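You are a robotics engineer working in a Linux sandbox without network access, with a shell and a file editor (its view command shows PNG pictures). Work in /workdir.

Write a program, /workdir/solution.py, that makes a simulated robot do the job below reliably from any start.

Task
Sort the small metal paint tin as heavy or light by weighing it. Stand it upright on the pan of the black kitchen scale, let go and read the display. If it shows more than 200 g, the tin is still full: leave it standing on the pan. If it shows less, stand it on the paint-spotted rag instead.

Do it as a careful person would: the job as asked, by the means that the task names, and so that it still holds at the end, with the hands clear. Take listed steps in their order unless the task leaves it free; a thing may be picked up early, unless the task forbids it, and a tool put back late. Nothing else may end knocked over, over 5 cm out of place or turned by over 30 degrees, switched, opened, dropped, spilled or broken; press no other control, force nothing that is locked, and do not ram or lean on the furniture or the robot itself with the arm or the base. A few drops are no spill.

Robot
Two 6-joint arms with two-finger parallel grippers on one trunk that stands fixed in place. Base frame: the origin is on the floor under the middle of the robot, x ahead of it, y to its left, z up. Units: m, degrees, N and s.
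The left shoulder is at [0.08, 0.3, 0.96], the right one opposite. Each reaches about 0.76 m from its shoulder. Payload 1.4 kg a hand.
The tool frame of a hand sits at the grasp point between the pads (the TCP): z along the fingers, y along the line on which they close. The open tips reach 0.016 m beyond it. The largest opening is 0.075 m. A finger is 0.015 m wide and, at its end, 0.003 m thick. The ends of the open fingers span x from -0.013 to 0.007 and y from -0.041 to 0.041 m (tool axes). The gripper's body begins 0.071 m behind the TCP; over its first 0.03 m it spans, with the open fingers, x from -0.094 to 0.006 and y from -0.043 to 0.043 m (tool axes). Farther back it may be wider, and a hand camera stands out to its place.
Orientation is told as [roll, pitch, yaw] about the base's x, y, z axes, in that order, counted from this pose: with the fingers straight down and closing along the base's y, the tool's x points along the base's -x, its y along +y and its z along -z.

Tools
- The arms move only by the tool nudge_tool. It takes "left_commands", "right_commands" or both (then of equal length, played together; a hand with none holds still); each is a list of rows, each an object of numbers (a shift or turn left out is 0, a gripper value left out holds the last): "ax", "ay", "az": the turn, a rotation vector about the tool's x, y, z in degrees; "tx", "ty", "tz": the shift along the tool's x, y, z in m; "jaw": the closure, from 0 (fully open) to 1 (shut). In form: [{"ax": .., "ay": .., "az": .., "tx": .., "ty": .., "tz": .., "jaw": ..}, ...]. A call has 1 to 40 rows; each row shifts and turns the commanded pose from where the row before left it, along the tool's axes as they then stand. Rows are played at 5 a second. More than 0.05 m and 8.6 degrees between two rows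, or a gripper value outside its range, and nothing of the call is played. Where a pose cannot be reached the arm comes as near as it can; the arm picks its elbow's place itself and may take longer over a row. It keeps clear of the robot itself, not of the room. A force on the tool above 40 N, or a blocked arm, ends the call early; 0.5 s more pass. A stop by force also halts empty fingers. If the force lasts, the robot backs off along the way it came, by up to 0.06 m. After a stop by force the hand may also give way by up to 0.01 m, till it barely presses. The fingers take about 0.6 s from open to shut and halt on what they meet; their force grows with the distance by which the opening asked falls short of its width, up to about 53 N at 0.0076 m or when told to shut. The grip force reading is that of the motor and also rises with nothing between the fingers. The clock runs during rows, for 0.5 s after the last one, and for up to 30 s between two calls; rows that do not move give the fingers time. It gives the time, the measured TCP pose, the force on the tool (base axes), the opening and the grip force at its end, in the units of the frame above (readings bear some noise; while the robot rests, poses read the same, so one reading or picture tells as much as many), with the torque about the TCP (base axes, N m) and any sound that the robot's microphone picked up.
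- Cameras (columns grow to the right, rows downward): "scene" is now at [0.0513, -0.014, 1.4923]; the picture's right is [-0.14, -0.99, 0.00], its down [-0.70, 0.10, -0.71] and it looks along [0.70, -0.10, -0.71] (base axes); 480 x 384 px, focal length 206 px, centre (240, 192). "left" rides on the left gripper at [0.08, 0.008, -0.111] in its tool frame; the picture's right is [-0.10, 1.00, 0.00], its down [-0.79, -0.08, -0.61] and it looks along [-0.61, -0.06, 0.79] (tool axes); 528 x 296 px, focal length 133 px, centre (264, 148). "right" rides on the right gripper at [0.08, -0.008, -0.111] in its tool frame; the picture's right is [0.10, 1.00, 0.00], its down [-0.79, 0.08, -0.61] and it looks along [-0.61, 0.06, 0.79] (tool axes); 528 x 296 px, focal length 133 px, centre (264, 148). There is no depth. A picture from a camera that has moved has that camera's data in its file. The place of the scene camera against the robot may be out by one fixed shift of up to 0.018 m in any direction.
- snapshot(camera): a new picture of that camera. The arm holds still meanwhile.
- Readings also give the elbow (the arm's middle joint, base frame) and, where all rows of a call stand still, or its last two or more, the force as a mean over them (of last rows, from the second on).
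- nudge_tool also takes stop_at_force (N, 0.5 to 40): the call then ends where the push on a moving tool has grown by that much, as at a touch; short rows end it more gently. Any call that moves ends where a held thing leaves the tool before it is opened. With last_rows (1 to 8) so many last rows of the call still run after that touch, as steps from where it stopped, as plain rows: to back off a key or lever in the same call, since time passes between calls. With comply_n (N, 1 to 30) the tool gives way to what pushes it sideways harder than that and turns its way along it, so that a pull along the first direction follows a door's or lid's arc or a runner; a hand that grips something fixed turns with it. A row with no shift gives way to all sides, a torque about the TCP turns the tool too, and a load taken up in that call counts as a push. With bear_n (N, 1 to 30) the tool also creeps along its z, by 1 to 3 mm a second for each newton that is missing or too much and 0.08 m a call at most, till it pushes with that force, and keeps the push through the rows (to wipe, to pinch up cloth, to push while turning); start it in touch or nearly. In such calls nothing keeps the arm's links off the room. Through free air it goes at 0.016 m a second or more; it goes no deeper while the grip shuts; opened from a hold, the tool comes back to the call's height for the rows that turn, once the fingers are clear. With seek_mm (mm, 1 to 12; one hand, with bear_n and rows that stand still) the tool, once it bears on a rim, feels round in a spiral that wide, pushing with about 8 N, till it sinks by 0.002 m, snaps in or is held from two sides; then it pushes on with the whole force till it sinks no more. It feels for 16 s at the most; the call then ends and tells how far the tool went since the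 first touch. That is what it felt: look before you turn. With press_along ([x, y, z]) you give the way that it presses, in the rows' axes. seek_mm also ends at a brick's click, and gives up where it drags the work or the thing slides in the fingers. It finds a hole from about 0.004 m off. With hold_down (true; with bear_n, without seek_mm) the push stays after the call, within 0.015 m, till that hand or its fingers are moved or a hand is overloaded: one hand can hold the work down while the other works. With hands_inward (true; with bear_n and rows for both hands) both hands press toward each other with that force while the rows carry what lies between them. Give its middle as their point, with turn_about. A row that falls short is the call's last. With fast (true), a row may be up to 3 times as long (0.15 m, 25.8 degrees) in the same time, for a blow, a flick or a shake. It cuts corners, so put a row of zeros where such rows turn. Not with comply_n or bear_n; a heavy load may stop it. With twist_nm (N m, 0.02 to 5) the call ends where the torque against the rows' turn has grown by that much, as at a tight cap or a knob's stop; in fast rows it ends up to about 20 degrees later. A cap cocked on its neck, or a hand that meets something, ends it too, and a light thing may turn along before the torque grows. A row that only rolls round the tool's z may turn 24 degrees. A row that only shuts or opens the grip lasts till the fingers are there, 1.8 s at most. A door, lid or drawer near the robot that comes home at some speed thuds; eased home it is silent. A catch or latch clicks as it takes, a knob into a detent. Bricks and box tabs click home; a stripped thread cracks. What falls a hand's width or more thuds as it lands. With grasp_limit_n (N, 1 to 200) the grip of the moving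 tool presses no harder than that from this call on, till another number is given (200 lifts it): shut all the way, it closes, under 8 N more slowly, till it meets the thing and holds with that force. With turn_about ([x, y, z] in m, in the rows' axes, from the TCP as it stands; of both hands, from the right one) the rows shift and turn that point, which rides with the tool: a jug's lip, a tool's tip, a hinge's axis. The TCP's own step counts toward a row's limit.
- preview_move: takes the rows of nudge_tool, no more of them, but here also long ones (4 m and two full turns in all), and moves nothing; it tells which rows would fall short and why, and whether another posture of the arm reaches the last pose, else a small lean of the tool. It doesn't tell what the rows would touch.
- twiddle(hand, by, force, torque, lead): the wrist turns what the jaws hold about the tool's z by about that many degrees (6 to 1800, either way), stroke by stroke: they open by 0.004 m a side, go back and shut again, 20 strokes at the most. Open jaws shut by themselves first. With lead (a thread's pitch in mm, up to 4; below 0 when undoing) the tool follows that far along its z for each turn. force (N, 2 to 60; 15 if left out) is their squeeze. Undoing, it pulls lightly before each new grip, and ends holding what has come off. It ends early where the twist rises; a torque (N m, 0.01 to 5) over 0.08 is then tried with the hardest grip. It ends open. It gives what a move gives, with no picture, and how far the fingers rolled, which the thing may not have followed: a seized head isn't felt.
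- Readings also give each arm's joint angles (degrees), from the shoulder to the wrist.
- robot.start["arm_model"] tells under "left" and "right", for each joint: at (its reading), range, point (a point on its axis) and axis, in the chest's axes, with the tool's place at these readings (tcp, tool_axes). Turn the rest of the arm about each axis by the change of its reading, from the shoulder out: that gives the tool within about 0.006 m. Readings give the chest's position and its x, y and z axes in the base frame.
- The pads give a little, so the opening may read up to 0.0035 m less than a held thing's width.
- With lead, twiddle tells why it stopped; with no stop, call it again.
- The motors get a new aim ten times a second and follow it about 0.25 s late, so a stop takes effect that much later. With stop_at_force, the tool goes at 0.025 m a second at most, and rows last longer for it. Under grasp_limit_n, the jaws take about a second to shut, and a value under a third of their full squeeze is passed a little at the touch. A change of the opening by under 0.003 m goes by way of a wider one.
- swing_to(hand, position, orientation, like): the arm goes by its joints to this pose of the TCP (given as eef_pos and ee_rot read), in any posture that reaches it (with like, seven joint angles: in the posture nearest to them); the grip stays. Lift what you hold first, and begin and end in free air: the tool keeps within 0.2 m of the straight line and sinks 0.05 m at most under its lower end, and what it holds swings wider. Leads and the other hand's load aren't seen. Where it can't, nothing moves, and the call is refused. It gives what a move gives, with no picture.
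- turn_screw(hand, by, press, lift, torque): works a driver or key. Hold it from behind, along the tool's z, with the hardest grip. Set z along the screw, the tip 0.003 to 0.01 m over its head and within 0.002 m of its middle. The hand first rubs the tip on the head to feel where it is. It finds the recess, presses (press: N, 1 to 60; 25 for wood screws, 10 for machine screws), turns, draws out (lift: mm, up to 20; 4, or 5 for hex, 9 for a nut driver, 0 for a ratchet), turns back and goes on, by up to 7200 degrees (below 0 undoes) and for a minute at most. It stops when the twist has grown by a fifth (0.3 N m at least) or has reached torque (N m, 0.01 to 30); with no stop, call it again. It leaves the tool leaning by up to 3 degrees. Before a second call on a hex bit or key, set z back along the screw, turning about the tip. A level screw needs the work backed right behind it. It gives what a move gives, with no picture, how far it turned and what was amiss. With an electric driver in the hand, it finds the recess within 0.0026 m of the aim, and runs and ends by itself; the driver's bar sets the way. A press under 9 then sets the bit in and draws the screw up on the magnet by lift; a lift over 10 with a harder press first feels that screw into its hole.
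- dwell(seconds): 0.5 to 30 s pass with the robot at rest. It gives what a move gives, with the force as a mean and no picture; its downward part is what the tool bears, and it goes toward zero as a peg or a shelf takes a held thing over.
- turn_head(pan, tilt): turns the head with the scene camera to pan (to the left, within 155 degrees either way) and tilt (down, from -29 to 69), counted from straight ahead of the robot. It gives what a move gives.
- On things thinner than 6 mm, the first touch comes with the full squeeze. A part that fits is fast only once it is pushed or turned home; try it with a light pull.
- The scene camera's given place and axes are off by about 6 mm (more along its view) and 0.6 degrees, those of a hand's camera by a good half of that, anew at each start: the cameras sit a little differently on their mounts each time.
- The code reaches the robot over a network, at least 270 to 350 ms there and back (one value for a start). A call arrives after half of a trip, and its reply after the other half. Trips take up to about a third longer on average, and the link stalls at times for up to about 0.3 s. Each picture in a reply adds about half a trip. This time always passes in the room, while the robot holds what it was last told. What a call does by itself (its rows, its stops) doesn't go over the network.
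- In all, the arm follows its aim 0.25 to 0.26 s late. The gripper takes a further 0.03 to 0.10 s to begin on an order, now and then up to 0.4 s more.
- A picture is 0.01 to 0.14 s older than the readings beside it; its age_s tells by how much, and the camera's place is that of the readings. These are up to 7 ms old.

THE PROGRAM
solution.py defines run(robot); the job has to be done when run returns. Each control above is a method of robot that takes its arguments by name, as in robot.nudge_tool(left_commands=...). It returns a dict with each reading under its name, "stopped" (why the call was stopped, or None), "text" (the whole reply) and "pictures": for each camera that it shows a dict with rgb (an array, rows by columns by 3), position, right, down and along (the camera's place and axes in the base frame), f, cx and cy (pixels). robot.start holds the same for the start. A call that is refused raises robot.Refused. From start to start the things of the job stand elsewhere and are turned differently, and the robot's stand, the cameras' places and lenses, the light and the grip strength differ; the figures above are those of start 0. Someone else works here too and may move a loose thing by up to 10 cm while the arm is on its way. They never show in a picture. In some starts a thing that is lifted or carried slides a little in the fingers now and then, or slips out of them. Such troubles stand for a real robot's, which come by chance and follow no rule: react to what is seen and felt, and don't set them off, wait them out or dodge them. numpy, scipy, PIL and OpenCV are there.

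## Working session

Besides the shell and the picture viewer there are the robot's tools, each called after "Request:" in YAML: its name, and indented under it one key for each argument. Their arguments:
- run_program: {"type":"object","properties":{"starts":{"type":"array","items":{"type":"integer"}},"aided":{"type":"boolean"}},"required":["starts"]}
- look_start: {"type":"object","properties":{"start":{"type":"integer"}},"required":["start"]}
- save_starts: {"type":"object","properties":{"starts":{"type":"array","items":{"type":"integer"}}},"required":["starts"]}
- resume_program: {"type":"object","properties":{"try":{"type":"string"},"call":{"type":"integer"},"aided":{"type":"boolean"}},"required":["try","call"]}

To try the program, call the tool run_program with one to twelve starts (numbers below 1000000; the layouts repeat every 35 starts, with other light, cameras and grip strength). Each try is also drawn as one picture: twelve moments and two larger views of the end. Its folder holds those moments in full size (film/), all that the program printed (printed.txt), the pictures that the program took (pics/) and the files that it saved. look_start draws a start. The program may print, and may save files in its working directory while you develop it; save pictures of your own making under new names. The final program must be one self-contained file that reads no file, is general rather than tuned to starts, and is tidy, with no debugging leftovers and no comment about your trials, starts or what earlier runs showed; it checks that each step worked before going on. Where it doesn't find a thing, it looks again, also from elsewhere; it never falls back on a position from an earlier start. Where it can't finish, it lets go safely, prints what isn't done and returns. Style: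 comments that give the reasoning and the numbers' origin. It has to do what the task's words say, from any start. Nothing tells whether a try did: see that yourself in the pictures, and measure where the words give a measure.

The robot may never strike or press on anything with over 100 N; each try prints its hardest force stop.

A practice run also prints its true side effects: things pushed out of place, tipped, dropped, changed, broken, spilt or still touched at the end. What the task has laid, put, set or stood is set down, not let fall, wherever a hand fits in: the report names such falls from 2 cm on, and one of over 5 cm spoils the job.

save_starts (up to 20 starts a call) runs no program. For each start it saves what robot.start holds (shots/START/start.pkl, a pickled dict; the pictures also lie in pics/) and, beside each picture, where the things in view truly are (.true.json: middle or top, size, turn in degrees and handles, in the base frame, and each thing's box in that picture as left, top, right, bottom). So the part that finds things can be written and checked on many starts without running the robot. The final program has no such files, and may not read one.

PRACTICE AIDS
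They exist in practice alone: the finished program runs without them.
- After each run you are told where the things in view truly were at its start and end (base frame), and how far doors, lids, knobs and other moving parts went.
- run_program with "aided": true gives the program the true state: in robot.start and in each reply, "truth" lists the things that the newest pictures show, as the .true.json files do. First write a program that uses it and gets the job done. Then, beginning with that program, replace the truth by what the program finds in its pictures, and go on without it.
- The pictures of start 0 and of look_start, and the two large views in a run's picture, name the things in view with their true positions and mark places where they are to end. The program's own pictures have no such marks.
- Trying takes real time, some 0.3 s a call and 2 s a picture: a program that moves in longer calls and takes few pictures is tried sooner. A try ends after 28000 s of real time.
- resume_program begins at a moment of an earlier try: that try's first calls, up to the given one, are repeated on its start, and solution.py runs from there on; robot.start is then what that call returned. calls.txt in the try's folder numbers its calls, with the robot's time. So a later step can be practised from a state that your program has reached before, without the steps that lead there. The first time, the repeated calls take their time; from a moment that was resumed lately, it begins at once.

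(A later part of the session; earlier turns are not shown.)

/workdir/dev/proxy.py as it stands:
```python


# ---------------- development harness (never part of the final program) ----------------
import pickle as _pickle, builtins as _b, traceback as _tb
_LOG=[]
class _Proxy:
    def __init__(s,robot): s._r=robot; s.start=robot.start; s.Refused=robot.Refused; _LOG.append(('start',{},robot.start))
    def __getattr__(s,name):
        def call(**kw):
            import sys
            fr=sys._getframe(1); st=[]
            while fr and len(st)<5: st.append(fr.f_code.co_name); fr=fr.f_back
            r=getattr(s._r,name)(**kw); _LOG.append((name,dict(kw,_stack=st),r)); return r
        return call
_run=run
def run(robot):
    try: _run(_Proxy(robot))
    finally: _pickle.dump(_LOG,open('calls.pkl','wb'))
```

```bash
cd /workdir; for d in $(ls -d runs/* | tail -3); do echo == $d; grep -v "z 0.9[0-9]* w 0.075" $d/notes.txt; python dev/lag.py $d | grep -E "H dc"; done
```

```text
== runs/011_start0
  7  15.5 tin r rel [ 137.7    4.7 -147.2] ax [-1.2 -2.5] 4.51 z 1.0194 w 0.0750 true [0.535, 0.139, 0.905] 0
  8  15.5 head scale 0.52 d [ 19.1 178.7   0. ] tin 3.29 [514.1 128.8 888. ]
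  8  15.5 plan ('right', 51, array([569.9, -98.5, 888. ])) off [1.6 9.3 2.2]
 20  36.1 tin r rel [-11.5   3.  -46.3] ax [ 4.6 -4. ] 3.58 z 0.9187 w 0.0703 true [0.535, 0.139, 0.906] 0
 22  39.2 lifted z 0.9490 load 1.96 true [0.532, 0.136, 0.934] 2
 24  41.2 lifted z 0.9586 load 3.10 true [0.537, 0.14, 0.943] 0
 26  45.2 tin r rel [-11.3   1.5 -45.6] ax [ 4.  -1.4] 3.68 z 0.9572 w 0.0703 true [0.576, -0.095, 0.945] 0
 27  45.2 head scale 0.84 d [ 0.2 -4.3  0. ] tin 2.25 [ 580.6 -103.2  888. ]
 28  51.1 down z 0.9427 cmd 0.9407 exp 0.9367 xy [-0.2 -0.6]
 29  52.7 down z 0.9357 cmd 0.9347 exp 0.9367 xy [1.1 1.2]
 30  54.2 down z 0.9355 cmd 0.9287 exp 0.9367 xy [5.3 0.3]
 31  56.0 down z 0.9349 cmd 0.9227 exp 0.9367 xy [6.3 1.6]
 36  63.3 read sc 0.92 tin 3.24 [-2.9 -3.4 -2.3] 314 true [0.582, -0.094, 0.923] 0[0.584, -0.09, 0.888]
 38  66.6 read sc 0.85 tin 3.25 [-3.6 -5.1  0.2] 314 true [0.582, -0.094, 0.923] 0[0.584, -0.09, 0.888]
19 take  H dc [-0.  0. -0.  0. -0.] dq [ 0.02  0.08 -0.14  0.07  0.02] lag [ 0.03  0.94 -0.7   0.46  0.16] ez 7 1.0
23 bring H dc [ 0.1  -1.88 -0.01 -1.89  0.18] dq [ 0.05 -0.12 -0.72 -1.14  0.13] lag [ 0.18 -2.68 -0.34 -3.23  0.29] ez -42 -5.0
25 bring H dc [-21.48 -27.35  48.33 -20.09  -0.74] dq [-21.29 -28.05  48.7  -20.24  -0.42] lag [-0.   -1.99 -0.7  -3.08 -0.03] ez -33 -3.3
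28 set_d H dc [ 0.    2.25  2.91 -3.58  0.  ] dq [-0.04  0.48  2.75 -3.43  0.06] lag [ 0.03 -0.21 -0.55 -3.22 -0.08] ez -15 -0.9
29 set_d H dc [ 0.13  0.65  0.88 -1.21 -0.28] dq [ 0.09  0.76  0.52 -1.36 -0.16] lag [ 0.08 -0.32 -0.19 -3.07 -0.2 ] ez -13 -1.2
30 set_d H dc [-0.26  0.26  1.06 -1.2   0.34] dq [-0.15  0.05  0.9  -2.36  0.32] lag [-0.03 -0.11 -0.03 -1.91 -0.19] ez -7 0.7
31 set_d H dc [ 0.26  0.61  0.97  0.21 -0.34] dq [ 0.09  0.06  0.43 -1.06 -0.09] lag [ 0.14  0.44  0.5  -0.64 -0.43] ez 6 2.9
32 set_d H dc [-0.14 -0.44 -0.5   0.64  0.43] dq [ 0.01 -0.06  0.02  0.05  0.21] lag [-0.01  0.06 -0.02 -0.05 -0.21] ez 0 -0.6
== runs/011_start15
  7  13.5 tin l rel [ 135.2   17.  -125.7] ax [-3.2 -3.6] 4.37 z 1.0190 w 0.0749 true [0.625, 0.234, 0.905] 0
  8  13.5 head scale 1.09 d [ 0.1 -0.1  0. ] tin 3.20 [630.7 215.3 870. ]
  8  13.5 plan ('left', 60, array([672.1,  22.5, 888. ])) off [ 8.8 16.8 23.3]
 10  20.2 tin l rel [ 54.4   2.3 -50.6] ax [-3.5 -1.4] 3.47 z 0.9447 w 0.0749 true [0.625, 0.234, 0.905] 0
 12  22.7 tin l rel [ 32.2  -1.3 -55.5] ax [-2.2 -2.4] 3.60 z 0.9471 w 0.0749 true [0.625, 0.234, 0.905] 0
 14  25.0 tin l rel [ 28.1  -0.  -53.9] ax [ 0.7 -2.5] 3.70 z 0.9441 w 0.0749 true [0.625, 0.234, 0.905] 0
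 16  27.3 tin l rel [ 27.2   0.1 -52.7] ax [ 1.7 -2.7] 3.68 z 0.9430 w 0.0749 true [0.625, 0.234, 0.905] 0
 18  29.6 tin l rel [ 27.    1.4 -51.8] ax [ 0.5 -2.2] 3.91 z 0.9423 w 0.0749 true [0.625, 0.234, 0.905] 0
 20  33.0 tin l rel [ -5.7   1.8 -53. ] ax [-0.6 -1.3] 3.61 z 0.9415 w 0.0749 true [0.625, 0.234, 0.905] 0
 22  35.7 tin l rel [ -5.6   2.  -52.7] ax [-0.8 -1.2] 3.52 z 0.9413 w 0.0701 true [0.625, 0.234, 0.906] 0
 24  39.0 lifted z 0.9714 load 1.96 true [0.621, 0.235, 0.933] 2
 26  40.9 lifted z 0.9826 load 3.13 true [0.626, 0.235, 0.944] 0
 28  44.9 tin l rel [ -5.1   0.5 -51.8] ax [-0.8 -1.3] 3.54 z 0.9848 w 0.0701 true [0.671, 0.048, 0.947] 0
 29  44.9 head scale 0.82 d [0.3 0.3 0. ] tin 2.37 [689.   29.7 888. ]
 30  51.1 down z 0.9644 cmd 0.9633 exp 0.9593 xy [ 4.  -4.1]
 31  52.8 down z 0.9642 cmd 0.9573 exp 0.9593 xy [2.6 0. ]
 32  54.7 down z 0.9625 cmd 0.9513 exp 0.9593 xy [ 2.6 -2.1]
 37  61.7 read sc 0.89 tin 3.59 [-18.7  20.3   4.8] 314 true [0.674, 0.046, 0.923] 0[0.688, 0.031, 0.888]
 39  65.5 read sc 0.83 tin 3.43 [-15.4  22.7   2.4] None true [0.674, 0.046, 0.923] 0[0.688, 0.031, 0.888]
 41  69.1 read sc 0.86 tin 3.48 [-14.3  19.6  -2.4] 314 true [0.674, 0.046, 0.923] 0[0.688, 0.031, 0.888]
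21 take  H dc [-0. -0.  0. -0. -0.] dq [ 0.04  0.19 -0.49  0.61  0.02] lag [-0.07  0.58 -0.36  0.19 -0.17] ez 4 0.3
25 bring H dc [ 0.2  -0.67 -0.36 -2.08  0.36] dq [ 0.21 -0.45 -0.53 -0.92  0.31] lag [ 0.08 -2.34 -1.23 -3.58  0.02] ez -45 -5.4
27 bring H dc [ 16.43  26.38 -41.81  17.62  -0.45] dq [ 16.06  25.28 -42.56  16.87  -0.39] lag [ 0.44 -1.24 -0.49 -2.83 -0.03] ez -27 -6.4
30 set_d H dc [-0.   -1.11  5.57 -6.13  0.  ] dq [ 0.2   0.36  4.9  -6.47  0.02] lag [ 0.24 -2.7   0.18 -2.49 -0.05] ez -38 -1.1
31 set_d H dc [-0.57 -0.69  1.31  0.06  0.  ] dq [-0.28 -0.93  1.66 -0.62 -0.02] lag [-0.04 -2.46 -0.17 -1.81 -0.03] ez -36 -2.2
32 set_d H dc [ 0.26  1.9   1.23 -2.72  0.  ] dq [ 0.15 -0.39  1.7  -2.09 -0.  ] lag [ 0.07 -0.17 -0.63 -2.43 -0.03] ez -15 -2.2
33 set_d H dc [-0.07  0.17  0.63  2.43  0.03] dq [ 0.01  0.09 -0.14  0.25  0.  ] lag [-0.01 -0.09  0.14 -0.25 -0.  ] ez -1 -1.8
== runs/011_start4
  7  15.2 tin r rel [ 121.8   20.3 -124.5] ax [2.4 0.3] 4.37 z 1.0198 w 0.0750 true [0.507, 0.09, 0.905] 0
  8  15.2 head scale 0.49 d [-41.5  99.8   0. ] tin 3.91 [518.6 100.  870. ]
  8  15.2 plan ('right', 51, array([ 692.1, -152. ,  888. ])) off [-17.3   7.7  25.3]
 24  40.4 tin r rel [ -2.   -0.9 -48.6] ax [-6.2  1. ] 3.37 z 0.9374 w 0.0707 true [0.506, 0.091, 0.905] 0
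 26  43.5 lifted z 0.9687 load 1.96 true [0.503, 0.088, 0.934] 2
 28  45.5 lifted z 0.9800 load 3.08 true [0.509, 0.093, 0.944] 1
 30  50.4 tin r rel [ -7.3  -2.  -52.5] ax [-3.1  2. ] 3.50 z 0.9797 w 0.0702 true [0.673, -0.153, 0.941] 3
 31  50.4 head scale 0.51 d [231.3 -51.6   0. ] tin 2.27 [836.8 104.  870. ]
 32  56.5 down z 0.9656 cmd 0.9594 exp 0.9554 xy [2.6 0.8]
 33  58.4 down z 0.9648 cmd 0.9534 exp 0.9554 xy [2.6 1.4]
 38  65.2 read sc 0.92 tin 3.82 [-17.5   5.3   4.6] 314 true [0.676, -0.153, 0.923] 0[0.688, -0.159, 0.888]
 40  68.9 read sc 0.86 tin 3.41 [-17.5   5.9   7.9] 314 true [0.676, -0.153, 0.923] 0[0.688, -0.159, 0.888]
23 take  H dc [ 0.  0.  0. -0.  0.] dq [ 0.01  0.04 -0.06  0.02  0.13] lag [-0.08  0.96 -0.8   0.65  0.14] ez 6 0.1
27 bring H dc [-0.05 -0.49 -0.91 -1.86 -0.29] dq [-0.13  0.   -1.19 -1.02 -0.22] lag [-0.05 -2.23 -1.69 -2.46 -0.15] ez -43 -6.0
29 bring H dc [-28.61  12.89 -19.76   9.58  -0.04] dq [-28.61  11.44 -20.28   9.24  -0.27] lag [-0.05 -0.78 -1.17 -2.12  0.08] ez -23 -6.3
32 set_d H dc [ 0.   -2.18  7.08 -6.54  0.  ] dq [ 0.03 -0.87  5.4  -5.43  0.08] lag [-0.07 -2.09  0.51 -3.24 -0.  ] ez -29 -0.5
33 set_d H dc [-0.    0.01  1.57 -1.45 -0.18] dq [ 0.05 -0.84  2.16 -2.03 -0.03] lag [-0.12 -1.24 -0.08 -2.66 -0.14] ez -22 -1.6
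34 set_d H dc [ 0.12  1.24  0.08  2.66  0.14] dq [ 0.02 -0.01  0.26  0.15  0.11] lag [-0.02  0.01 -0.26 -0.15 -0.11] ez -2 1.4
```

```bash
cd /workdir && ls && ls dev runs && cat dev/build.sh && wc -l dev/*.py && cat dev/p1.py
```

```text
dev
pics
runs
shots
solution.py
start0
view
dev:
base.py
build.sh
data.py
e1.py
e2.py
e3.py
e4.py
fing.py
fr.py
kin.py
lag.py
mont.py
ov.py
p1.py
p2.py
proxy.py
sol.py
summ.py
t1.py
t10.py
t11.py
t12.py
t2.py
t3.py
t4.py
t5.py
t6.py
t7.py
t8.py
t9.py
topdown.py
trace.py
vis.py

runs:
003_start1
004_start3
005_start0
006_start1
006_start11
006_start14
006_start15
006_start2
006_start4
006_start6
006_start9
007_start0
007_start4
008_start16
008_start5
008_start7
010_start0
010_start4
010_start7
011_start0
011_start15
011_start4
cd /workdir; cat dev/p1.py dev/p2.py > dev/sol.py; cat dev/sol.py dev/trace.py dev/proxy.py > solution.py
    49 dev/base.py
    18 dev/data.py
    29 dev/e1.py
    30 dev/e2.py
    49 dev/e3.py
    12 dev/e4.py
    48 dev/fing.py
    27 dev/fr.py
    20 dev/kin.py
    25 dev/lag.py
    12 dev/mont.py
    28 dev/ov.py
   285 dev/p1.py
   534 dev/p2.py
    18 dev/proxy.py
   819 dev/sol.py
    11 dev/summ.py
    19 dev/t1.py
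    19 dev/t10.py
     9 dev/t11.py
    14 dev/t12.py
    19 dev/t2.py
    13 dev/t3.py
    13 dev/t4.py
    20 dev/t5.py
    15 dev/t6.py
    24 dev/t7.py
    18 dev/t8.py
    21 dev/t9.py
    19 dev/topdown.py
    20 dev/trace.py
    83 dev/vis.py
  2340 total
"""Weigh the paint tin on the kitchen scale; leave it there if heavy, else stand it on the rag.

The head camera gives rough places. The hand's readings are off by up to 2 cm and some
degrees, so all fine work is guided by the hand camera: it sees the tin, the scale and the
fingers in one frame, in which that error cancels. Lengths are in metres, in the base frame.
"""
from collections import namedtuple

import cv2
import numpy as np
from scipy.optimize import least_squares
from scipy.spatial.transform import Rotation

LIMIT_G = 200                   # from the task: more than this is a full tin
UP = np.array([0.0, 0.0, 1.0])

# The room and its things, as measured. Only sizes are kept here: places are always looked for.
COUNTER_Z = 0.87
WORK_MIDDLE = np.array([0.68, 0.0])     # the part of the counter that the arms can reach ...
WORK_SPAN = np.array([0.26, 0.50])      # ... and how far it runs to either side
TIN_RADIUS, TIN_HEIGHT = 0.035, 0.073
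STRIPE, LABEL_TOP = (0.005, 0.009), 0.065  # a blue stripe starts the label, a dark rim ends it
LID_DOT = 0.011                         # radius of the dab of blue on the lid
SCALE_HALF = np.array([0.11, 0.085])    # scale axes: x runs from the display to the back
SCALE_HEIGHT = 0.018
PAN_X, PAN_HALF = 0.018, 0.07
DISPLAY_X, DISPLAY_HALF = -0.087, np.array([0.0125, 0.031])
RAG_HALF = 0.15

# Outline of an open finger as the hand camera sees it (tool frame): two points on the inner
# edge, then three on the outer one.
FINGER = np.array([[-0.0423, 0.0375, -0.04], [-0.0085, 0.0375, 0.012], [0.006, 0.0404, 0.014],
                   [0.006, 0.045, -0.012], [0.006, 0.052, -0.0285]])

Tin = namedtuple("Tin", "foot axis")
Scale = namedtuple("Scale", "top axes")     # middle of the top face; axes as columns


class Trouble(Exception):
    """A step did not work out; the text tells what was seen or felt."""


# ------------------------------------------------------------------ geometry and fitting

def unit(v):
    return v / np.linalg.norm(v, axis=-1, keepdims=True)


def turn(vector):
    """Rotation matrix of a rotation vector (radians)."""
    return cv2.Rodrigues(np.asarray(vector, float))[0]


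def turn_of(matrix):
    return Rotation.from_matrix(matrix).as_rotvec()


def angle_between(a, b):
    return np.degrees(np.arccos(np.clip(a @ b, -1, 1)))


def climb(score, start, spread, rounds):
    """Cross-entropy search for the highest score near start; score takes one guess per row."""
    rng = np.random.default_rng(0)
    best = np.array(start, float)
    for _ in range(rounds):
        guesses = best + spread * rng.standard_normal((300, len(best)))
        guesses[0] = best
        top = guesses[np.argsort(-score(guesses))[:25]]
        best, spread = top[:4].mean(0), 0.7 * top.std(0) + 0.3 * spread
    return best, float(score(best[None])[0])


def search(score, middle, span, spread, widths, batches):
    """Best fit of a model within middle +- span, and its score.

    score(guesses, width) compares the picture `width` pixels inside and outside the model's
    edges. Wide comparisons find the neighbourhood and narrow ones the exact place. Several
    distinct candidates are followed up, since the best rough guess may be a look-alike.
    """
    rng = np.random.default_rng(0)
    guesses = middle + span * rng.uniform(-1, 1, (batches, 3000, len(middle)))
    scores = np.concatenate([score(batch, widths[0]) for batch in guesses])
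    guesses = guesses.reshape(-1, len(middle))
    fits = []
    for _ in range(4):
        best = guesses[np.argmax(scores)]
        scores[(np.abs(guesses - best) <= 2 * spread).all(1)] = -np.inf
        for stage, width in enumerate(widths):
            best, value = climb(lambda g: score(g, width), best, spread * 0.7 ** stage, 7)
        fits.append((value, best))
    value, best = max(fits, key=lambda fit: fit[0])
    return best, value


class View:
    """A picture with its camera. Contrasts are taken between logarithms, so that neither the
    brightness nor the colour cast of the camera matters."""

    def __init__(self, picture, shift=0.0):
        self.rgb = picture["rgb"].astype("f4")
        self.eye = np.array(picture["position"]) + shift
        self.axes = np.array([picture["right"], picture["down"], picture["along"]])
        self.focal, self.centre = picture["f"], np.array([picture["cx"], picture["cy"]])
        soft = cv2.GaussianBlur(self.rgb, (0, 0), 0.6) + 20     # 20 levels drown the grain in black
        light, warmth = np.log(soft.mean(2)), np.log(soft[..., 0] / soft[..., 2])
        self.usual_light = np.median(light)
        self.planes = np.dstack([light, warmth, np.ones_like(light)])   # third: 1 where it counts

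    def pixel(self, points):
        ray = (points - self.eye) @ self.axes.T
        return self.centre + self.focal * ray[..., :2] / np.maximum(ray[..., 2:], 1e-3)

    def sample(self, pixels, image=None):
        """Values at a 2-D array of pixels; zero outside the picture."""
        image = self.planes if image is None else image
        return cv2.remap(image, (pixels - 0.5).astype("f4"), None, cv2.INTER_LINEAR)

    def contrast(self, points, along, outward, width):
        """Gain in light and in warmth on stepping outward over an edge, and whether it is seen."""
        pixels = self.pixel(points)
        normal = unit(self.pixel(points + 1e-3 * along) - pixels + 1e-9)[..., ::-1] * [1, -1]
        side = (normal * (self.pixel(points + 1e-3 * outward) - pixels)).sum(-1, keepdims=True)
        step = width * np.sign(side) * normal
        inner, outer = self.sample(pixels - step), self.sample(pixels + step)
        gain = outer - inner
        return gain[..., 0], gain[..., 1], np.minimum(inner[..., 2], outer[..., 2])


def camera_shift(pictures, mount, mount_axes):
    """How far a hand camera sits from its given place (tool frame), from the open fingers'
    outline. The shift is some millimetres, more than the fingers' clearance round the tin."""
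    views = [View(dict(p, position=mount, right=mount_axes[0], down=mount_axes[1],
                       along=mount_axes[2])) for p in pictures]
    light = [cv2.GaussianBlur(view.rgb.mean(2), (0, 0), 0.7) for view in views]
    steps = np.linspace(0.05, 0.95, 12)[:, None]

    def score(shifts):
        total = 0
        for view, image in zip(views, light):
            for side in (1, -1):
                corners = view.pixel(FINGER * [1, side, 1] - shifts[:, None])
                for a, b in ((0, 1), (2, 3), (3, 4)):
                    edge = (corners[:, b] - corners[:, a])[:, None]
                    pixels = corners[:, a, None] + steps * edge
                    out = 1.3 * side * unit(edge[..., ::-1] * [1, -1])
                    gain = view.sample(pixels + out, image) - view.sample(pixels - out, image)
                    total = total + np.tanh(gain / 80).mean(1)
        return total

    return climb(score, np.zeros(3), np.full(3, 0.004), 10)[0]


# ------------------------------------------------------------------ the tin

def tin_score(view, foot, axis, width):
    """Agreement of the picture with tins at these poses: up to 1 for each side, the blue stripe
    and the label's top, and 0.7 for the dot on the lid."""
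    foot, axis = foot[:, None], axis[:, None]
    height = ((view.eye - foot) * axis).sum(2)
    front = view.eye - foot - height[..., None] * axis
    distance = np.linalg.norm(front, axis=2)
    front = unit(front)
    across = np.cross(axis, front)

    def spoke(angle):
        return np.cos(angle)[..., None] * front + np.sin(angle)[..., None] * across

    total = 0
    limb = np.arccos(np.minimum(TIN_RADIUS / distance, 0.9))
    levels = np.r_[STRIPE[0] + 0.001, STRIPE[1] - 0.001, np.linspace(0.013, LABEL_TOP + 0.003, 12)]
    for side in (1, -1):
        out = spoke(side * limb)
        light, warmth, seen = view.contrast(foot + TIN_RADIUS * out + levels[:, None] * axis, axis, out, width)
        total += (np.tanh(np.hypot(light, 2 * np.maximum(warmth, 0)) / 0.45) * seen).mean(1)
        total += 0.5 * (np.tanh(warmth / 0.5) * seen)[:, :2].mean(1)     # the stripe's ends
    arc = np.linspace(-0.85, 0.85, 14) * limb
    rim, along = TIN_RADIUS * spoke(arc), spoke(arc + np.pi / 2)
    _, warmth, seen = view.contrast(foot + rim + STRIPE[0] * axis, along, -axis, width)
    total += (np.tanh(warmth / 0.5) * seen).mean(1)
    light, _, seen = view.contrast(foot + rim + STRIPE[1] * axis, along, axis, width)
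    total += 0.5 * (np.tanh(light / 0.5) * seen).mean(1)
    light, _, seen = view.contrast(foot + rim + LABEL_TOP * axis, along, axis, width)
    total += (np.tanh(-light / 0.4) * seen).mean(1)
    skyline = np.sign(TIN_HEIGHT - height)[..., None] * rim      # from above it is the far rim
    light, _, seen = view.contrast(foot + skyline + TIN_HEIGHT * axis, along, axis, width)
    total += 0.7 * (np.tanh(light / 0.5) * seen).mean(1)
    # A mesh pot or a finger has such edges too, but is dark where the label is white.
    white = np.median(view.sample(view.pixel(foot + rim + 0.045 * axis)), axis=1)
    total *= 0.5 + 0.5 * np.tanh((white[:, 0] - view.usual_light + 0.5) / 0.2)
    lid, ring = foot + TIN_HEIGHT * axis, LID_DOT * spoke(np.arange(8) * np.pi / 4)
    dot, metal = view.sample(view.pixel(lid + 0.4 * ring)), view.sample(view.pixel(lid + 1.7 * ring))
    blue = np.tanh((np.minimum(metal[..., 1], white[:, 1:2]) - dot[..., 1]) / 0.4)
    from_above = np.clip(4 * (height - TIN_HEIGHT) / distance, 0, 1)
    return total + 1.5 * (blue * dot[..., 2] * from_above).mean(1)


def fit_tin(view, guess, span, lean=0.06):
    """The tin within span of the guess in a hand camera's picture, and its score. Its apparent
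    size gives the range. lean (radians) is the doubt about its axis."""
    def axis(poses):
        return unit(guess.axis + poses[:, 3:] @ np.eye(2, 3))

    def score(poses, width):
        doubt = 0.03 * ((poses[:, 3:] / lean) ** 2).sum(1)
        return tin_score(view, poses[:, :3], axis(poses), width) - doubt

    spread = np.array([0.004, 0.004, 0.004, lean / 2, lean / 2])
    pose, value = search(score, np.r_[guess.foot, 0, 0], np.r_[span, lean, lean], spread,
                         (2.2, 1.2), 4 if max(span) > 0.05 else 1)
    return Tin(pose[:3], axis(pose[None])[0]), value


def spot_tin(view, scale):
    """The tin anywhere on the counter or the scale in the head camera's picture, and its score.
    It is too small there to give a range, so it is taken to stand on what lies under it."""
    def foot(xy):
        return np.c_[xy, COUNTER_Z + SCALE_HEIGHT * (gap_to_scale(xy, scale) == 0)]

    def score(xy, width):
        return tin_score(view, foot(xy), np.tile(UP, (len(xy), 1)), width)

    xy, value = search(score, WORK_MIDDLE, WORK_SPAN, np.full(2, 0.005), (1.3, 1.0), 8)
    return Tin(foot(xy[None])[0], UP), value


# ------------------------------------------------------------------ the scale

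def gap_to_scale(xy, scale):
    """Level distance of points from the scale's outline; 0 over it."""
    local = (xy - scale.top[:2]) @ scale.axes[:2, :2]
    return np.linalg.norm(np.maximum(np.abs(local) - SCALE_HALF, 0), axis=-1)


def pan_of(scale):
    return scale.top + PAN_X * scale.axes[:, 0]


def edge_score(view, middle, axes, half, depth, width, warmth=False):
    """How much lighter the picture is outside these rectangles than inside, from -1 to 1. They
    are the tops of slabs of that depth, whose outline is the foot of a side facing the camera."""
    total = 0
    steps = np.linspace(-0.85, 0.85, 10)[:, None]       # short of the rounded corners
    for k, side in ((0, 1), (0, -1), (1, 1), (1, -1)):
        out, along = side * axes[:, None, :, k], axes[:, None, :, 1 - k]
        edge = middle[:, None] + half[k] * out
        facing = ((view.eye - edge) * out).sum(2, keepdims=True) > 0
        points = edge + steps * half[1 - k] * along - depth * facing * UP
        lighter, warmer, seen = view.contrast(points, along, out, width)
        total += (np.tanh(warmer / 0.2 if warmth else lighter / 0.5) * seen).mean(1) / 4
    return total


def scale_score(view, top, axes, width):
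    """Up to 1 for the black body's outline and 0.5 for the pale display in it."""
    display = top + DISPLAY_X * axes[:, :, 0]
    return (edge_score(view, top, axes, SCALE_HALF, SCALE_HEIGHT, width)
            - 0.5 * edge_score(view, display, axes, DISPLAY_HALF, 0, width))


def spot_scale(view):
    """The scale anywhere on the counter in the head camera's picture, and its score."""
    def scales(poses):
        top = np.c_[poses[:, :2], np.full(len(poses), COUNTER_Z + SCALE_HEIGHT)]
        return top, Rotation.from_rotvec(poses[:, 2:] * UP).as_matrix()

    pose, value = search(lambda poses, width: scale_score(view, *scales(poses), width),
                         np.r_[WORK_MIDDLE, 0], np.r_[WORK_SPAN, 1.2], np.array([0.012, 0.012, 0.1]),
                         (5, 2, 1), 4)
    return Scale(*(part[0] for part in scales(pose[None]))), value


def fit_scale(view, guess, span):
    """The scale within span of the guess in a hand camera's picture, and its score. It may seem
    to lean by the error of the hand's readings, some 0.05 rad."""
    def scales(poses):
        return poses[:, :3], Rotation.from_rotvec(poses[:, 3:]).as_matrix() @ guess.axes

    def score(poses, width):
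        doubt = 0.01 * ((poses[:, 3:5] / 0.05) ** 2).sum(1) + 0.01 * ((poses[:, 2] - guess.top[2]) / 0.015) ** 2
        return scale_score(view, *scales(poses), width) - doubt

    pose, value = search(score, np.r_[guess.top, 0, 0, 0], np.r_[span, 0.04, 0.04, 0.15],
                         np.array([0.008, 0.008, 0.005, 0.025, 0.025, 0.04]), (10, 4, 1.5), 3)
    return Scale(*(part[0] for part in scales(pose[None]))), value
```

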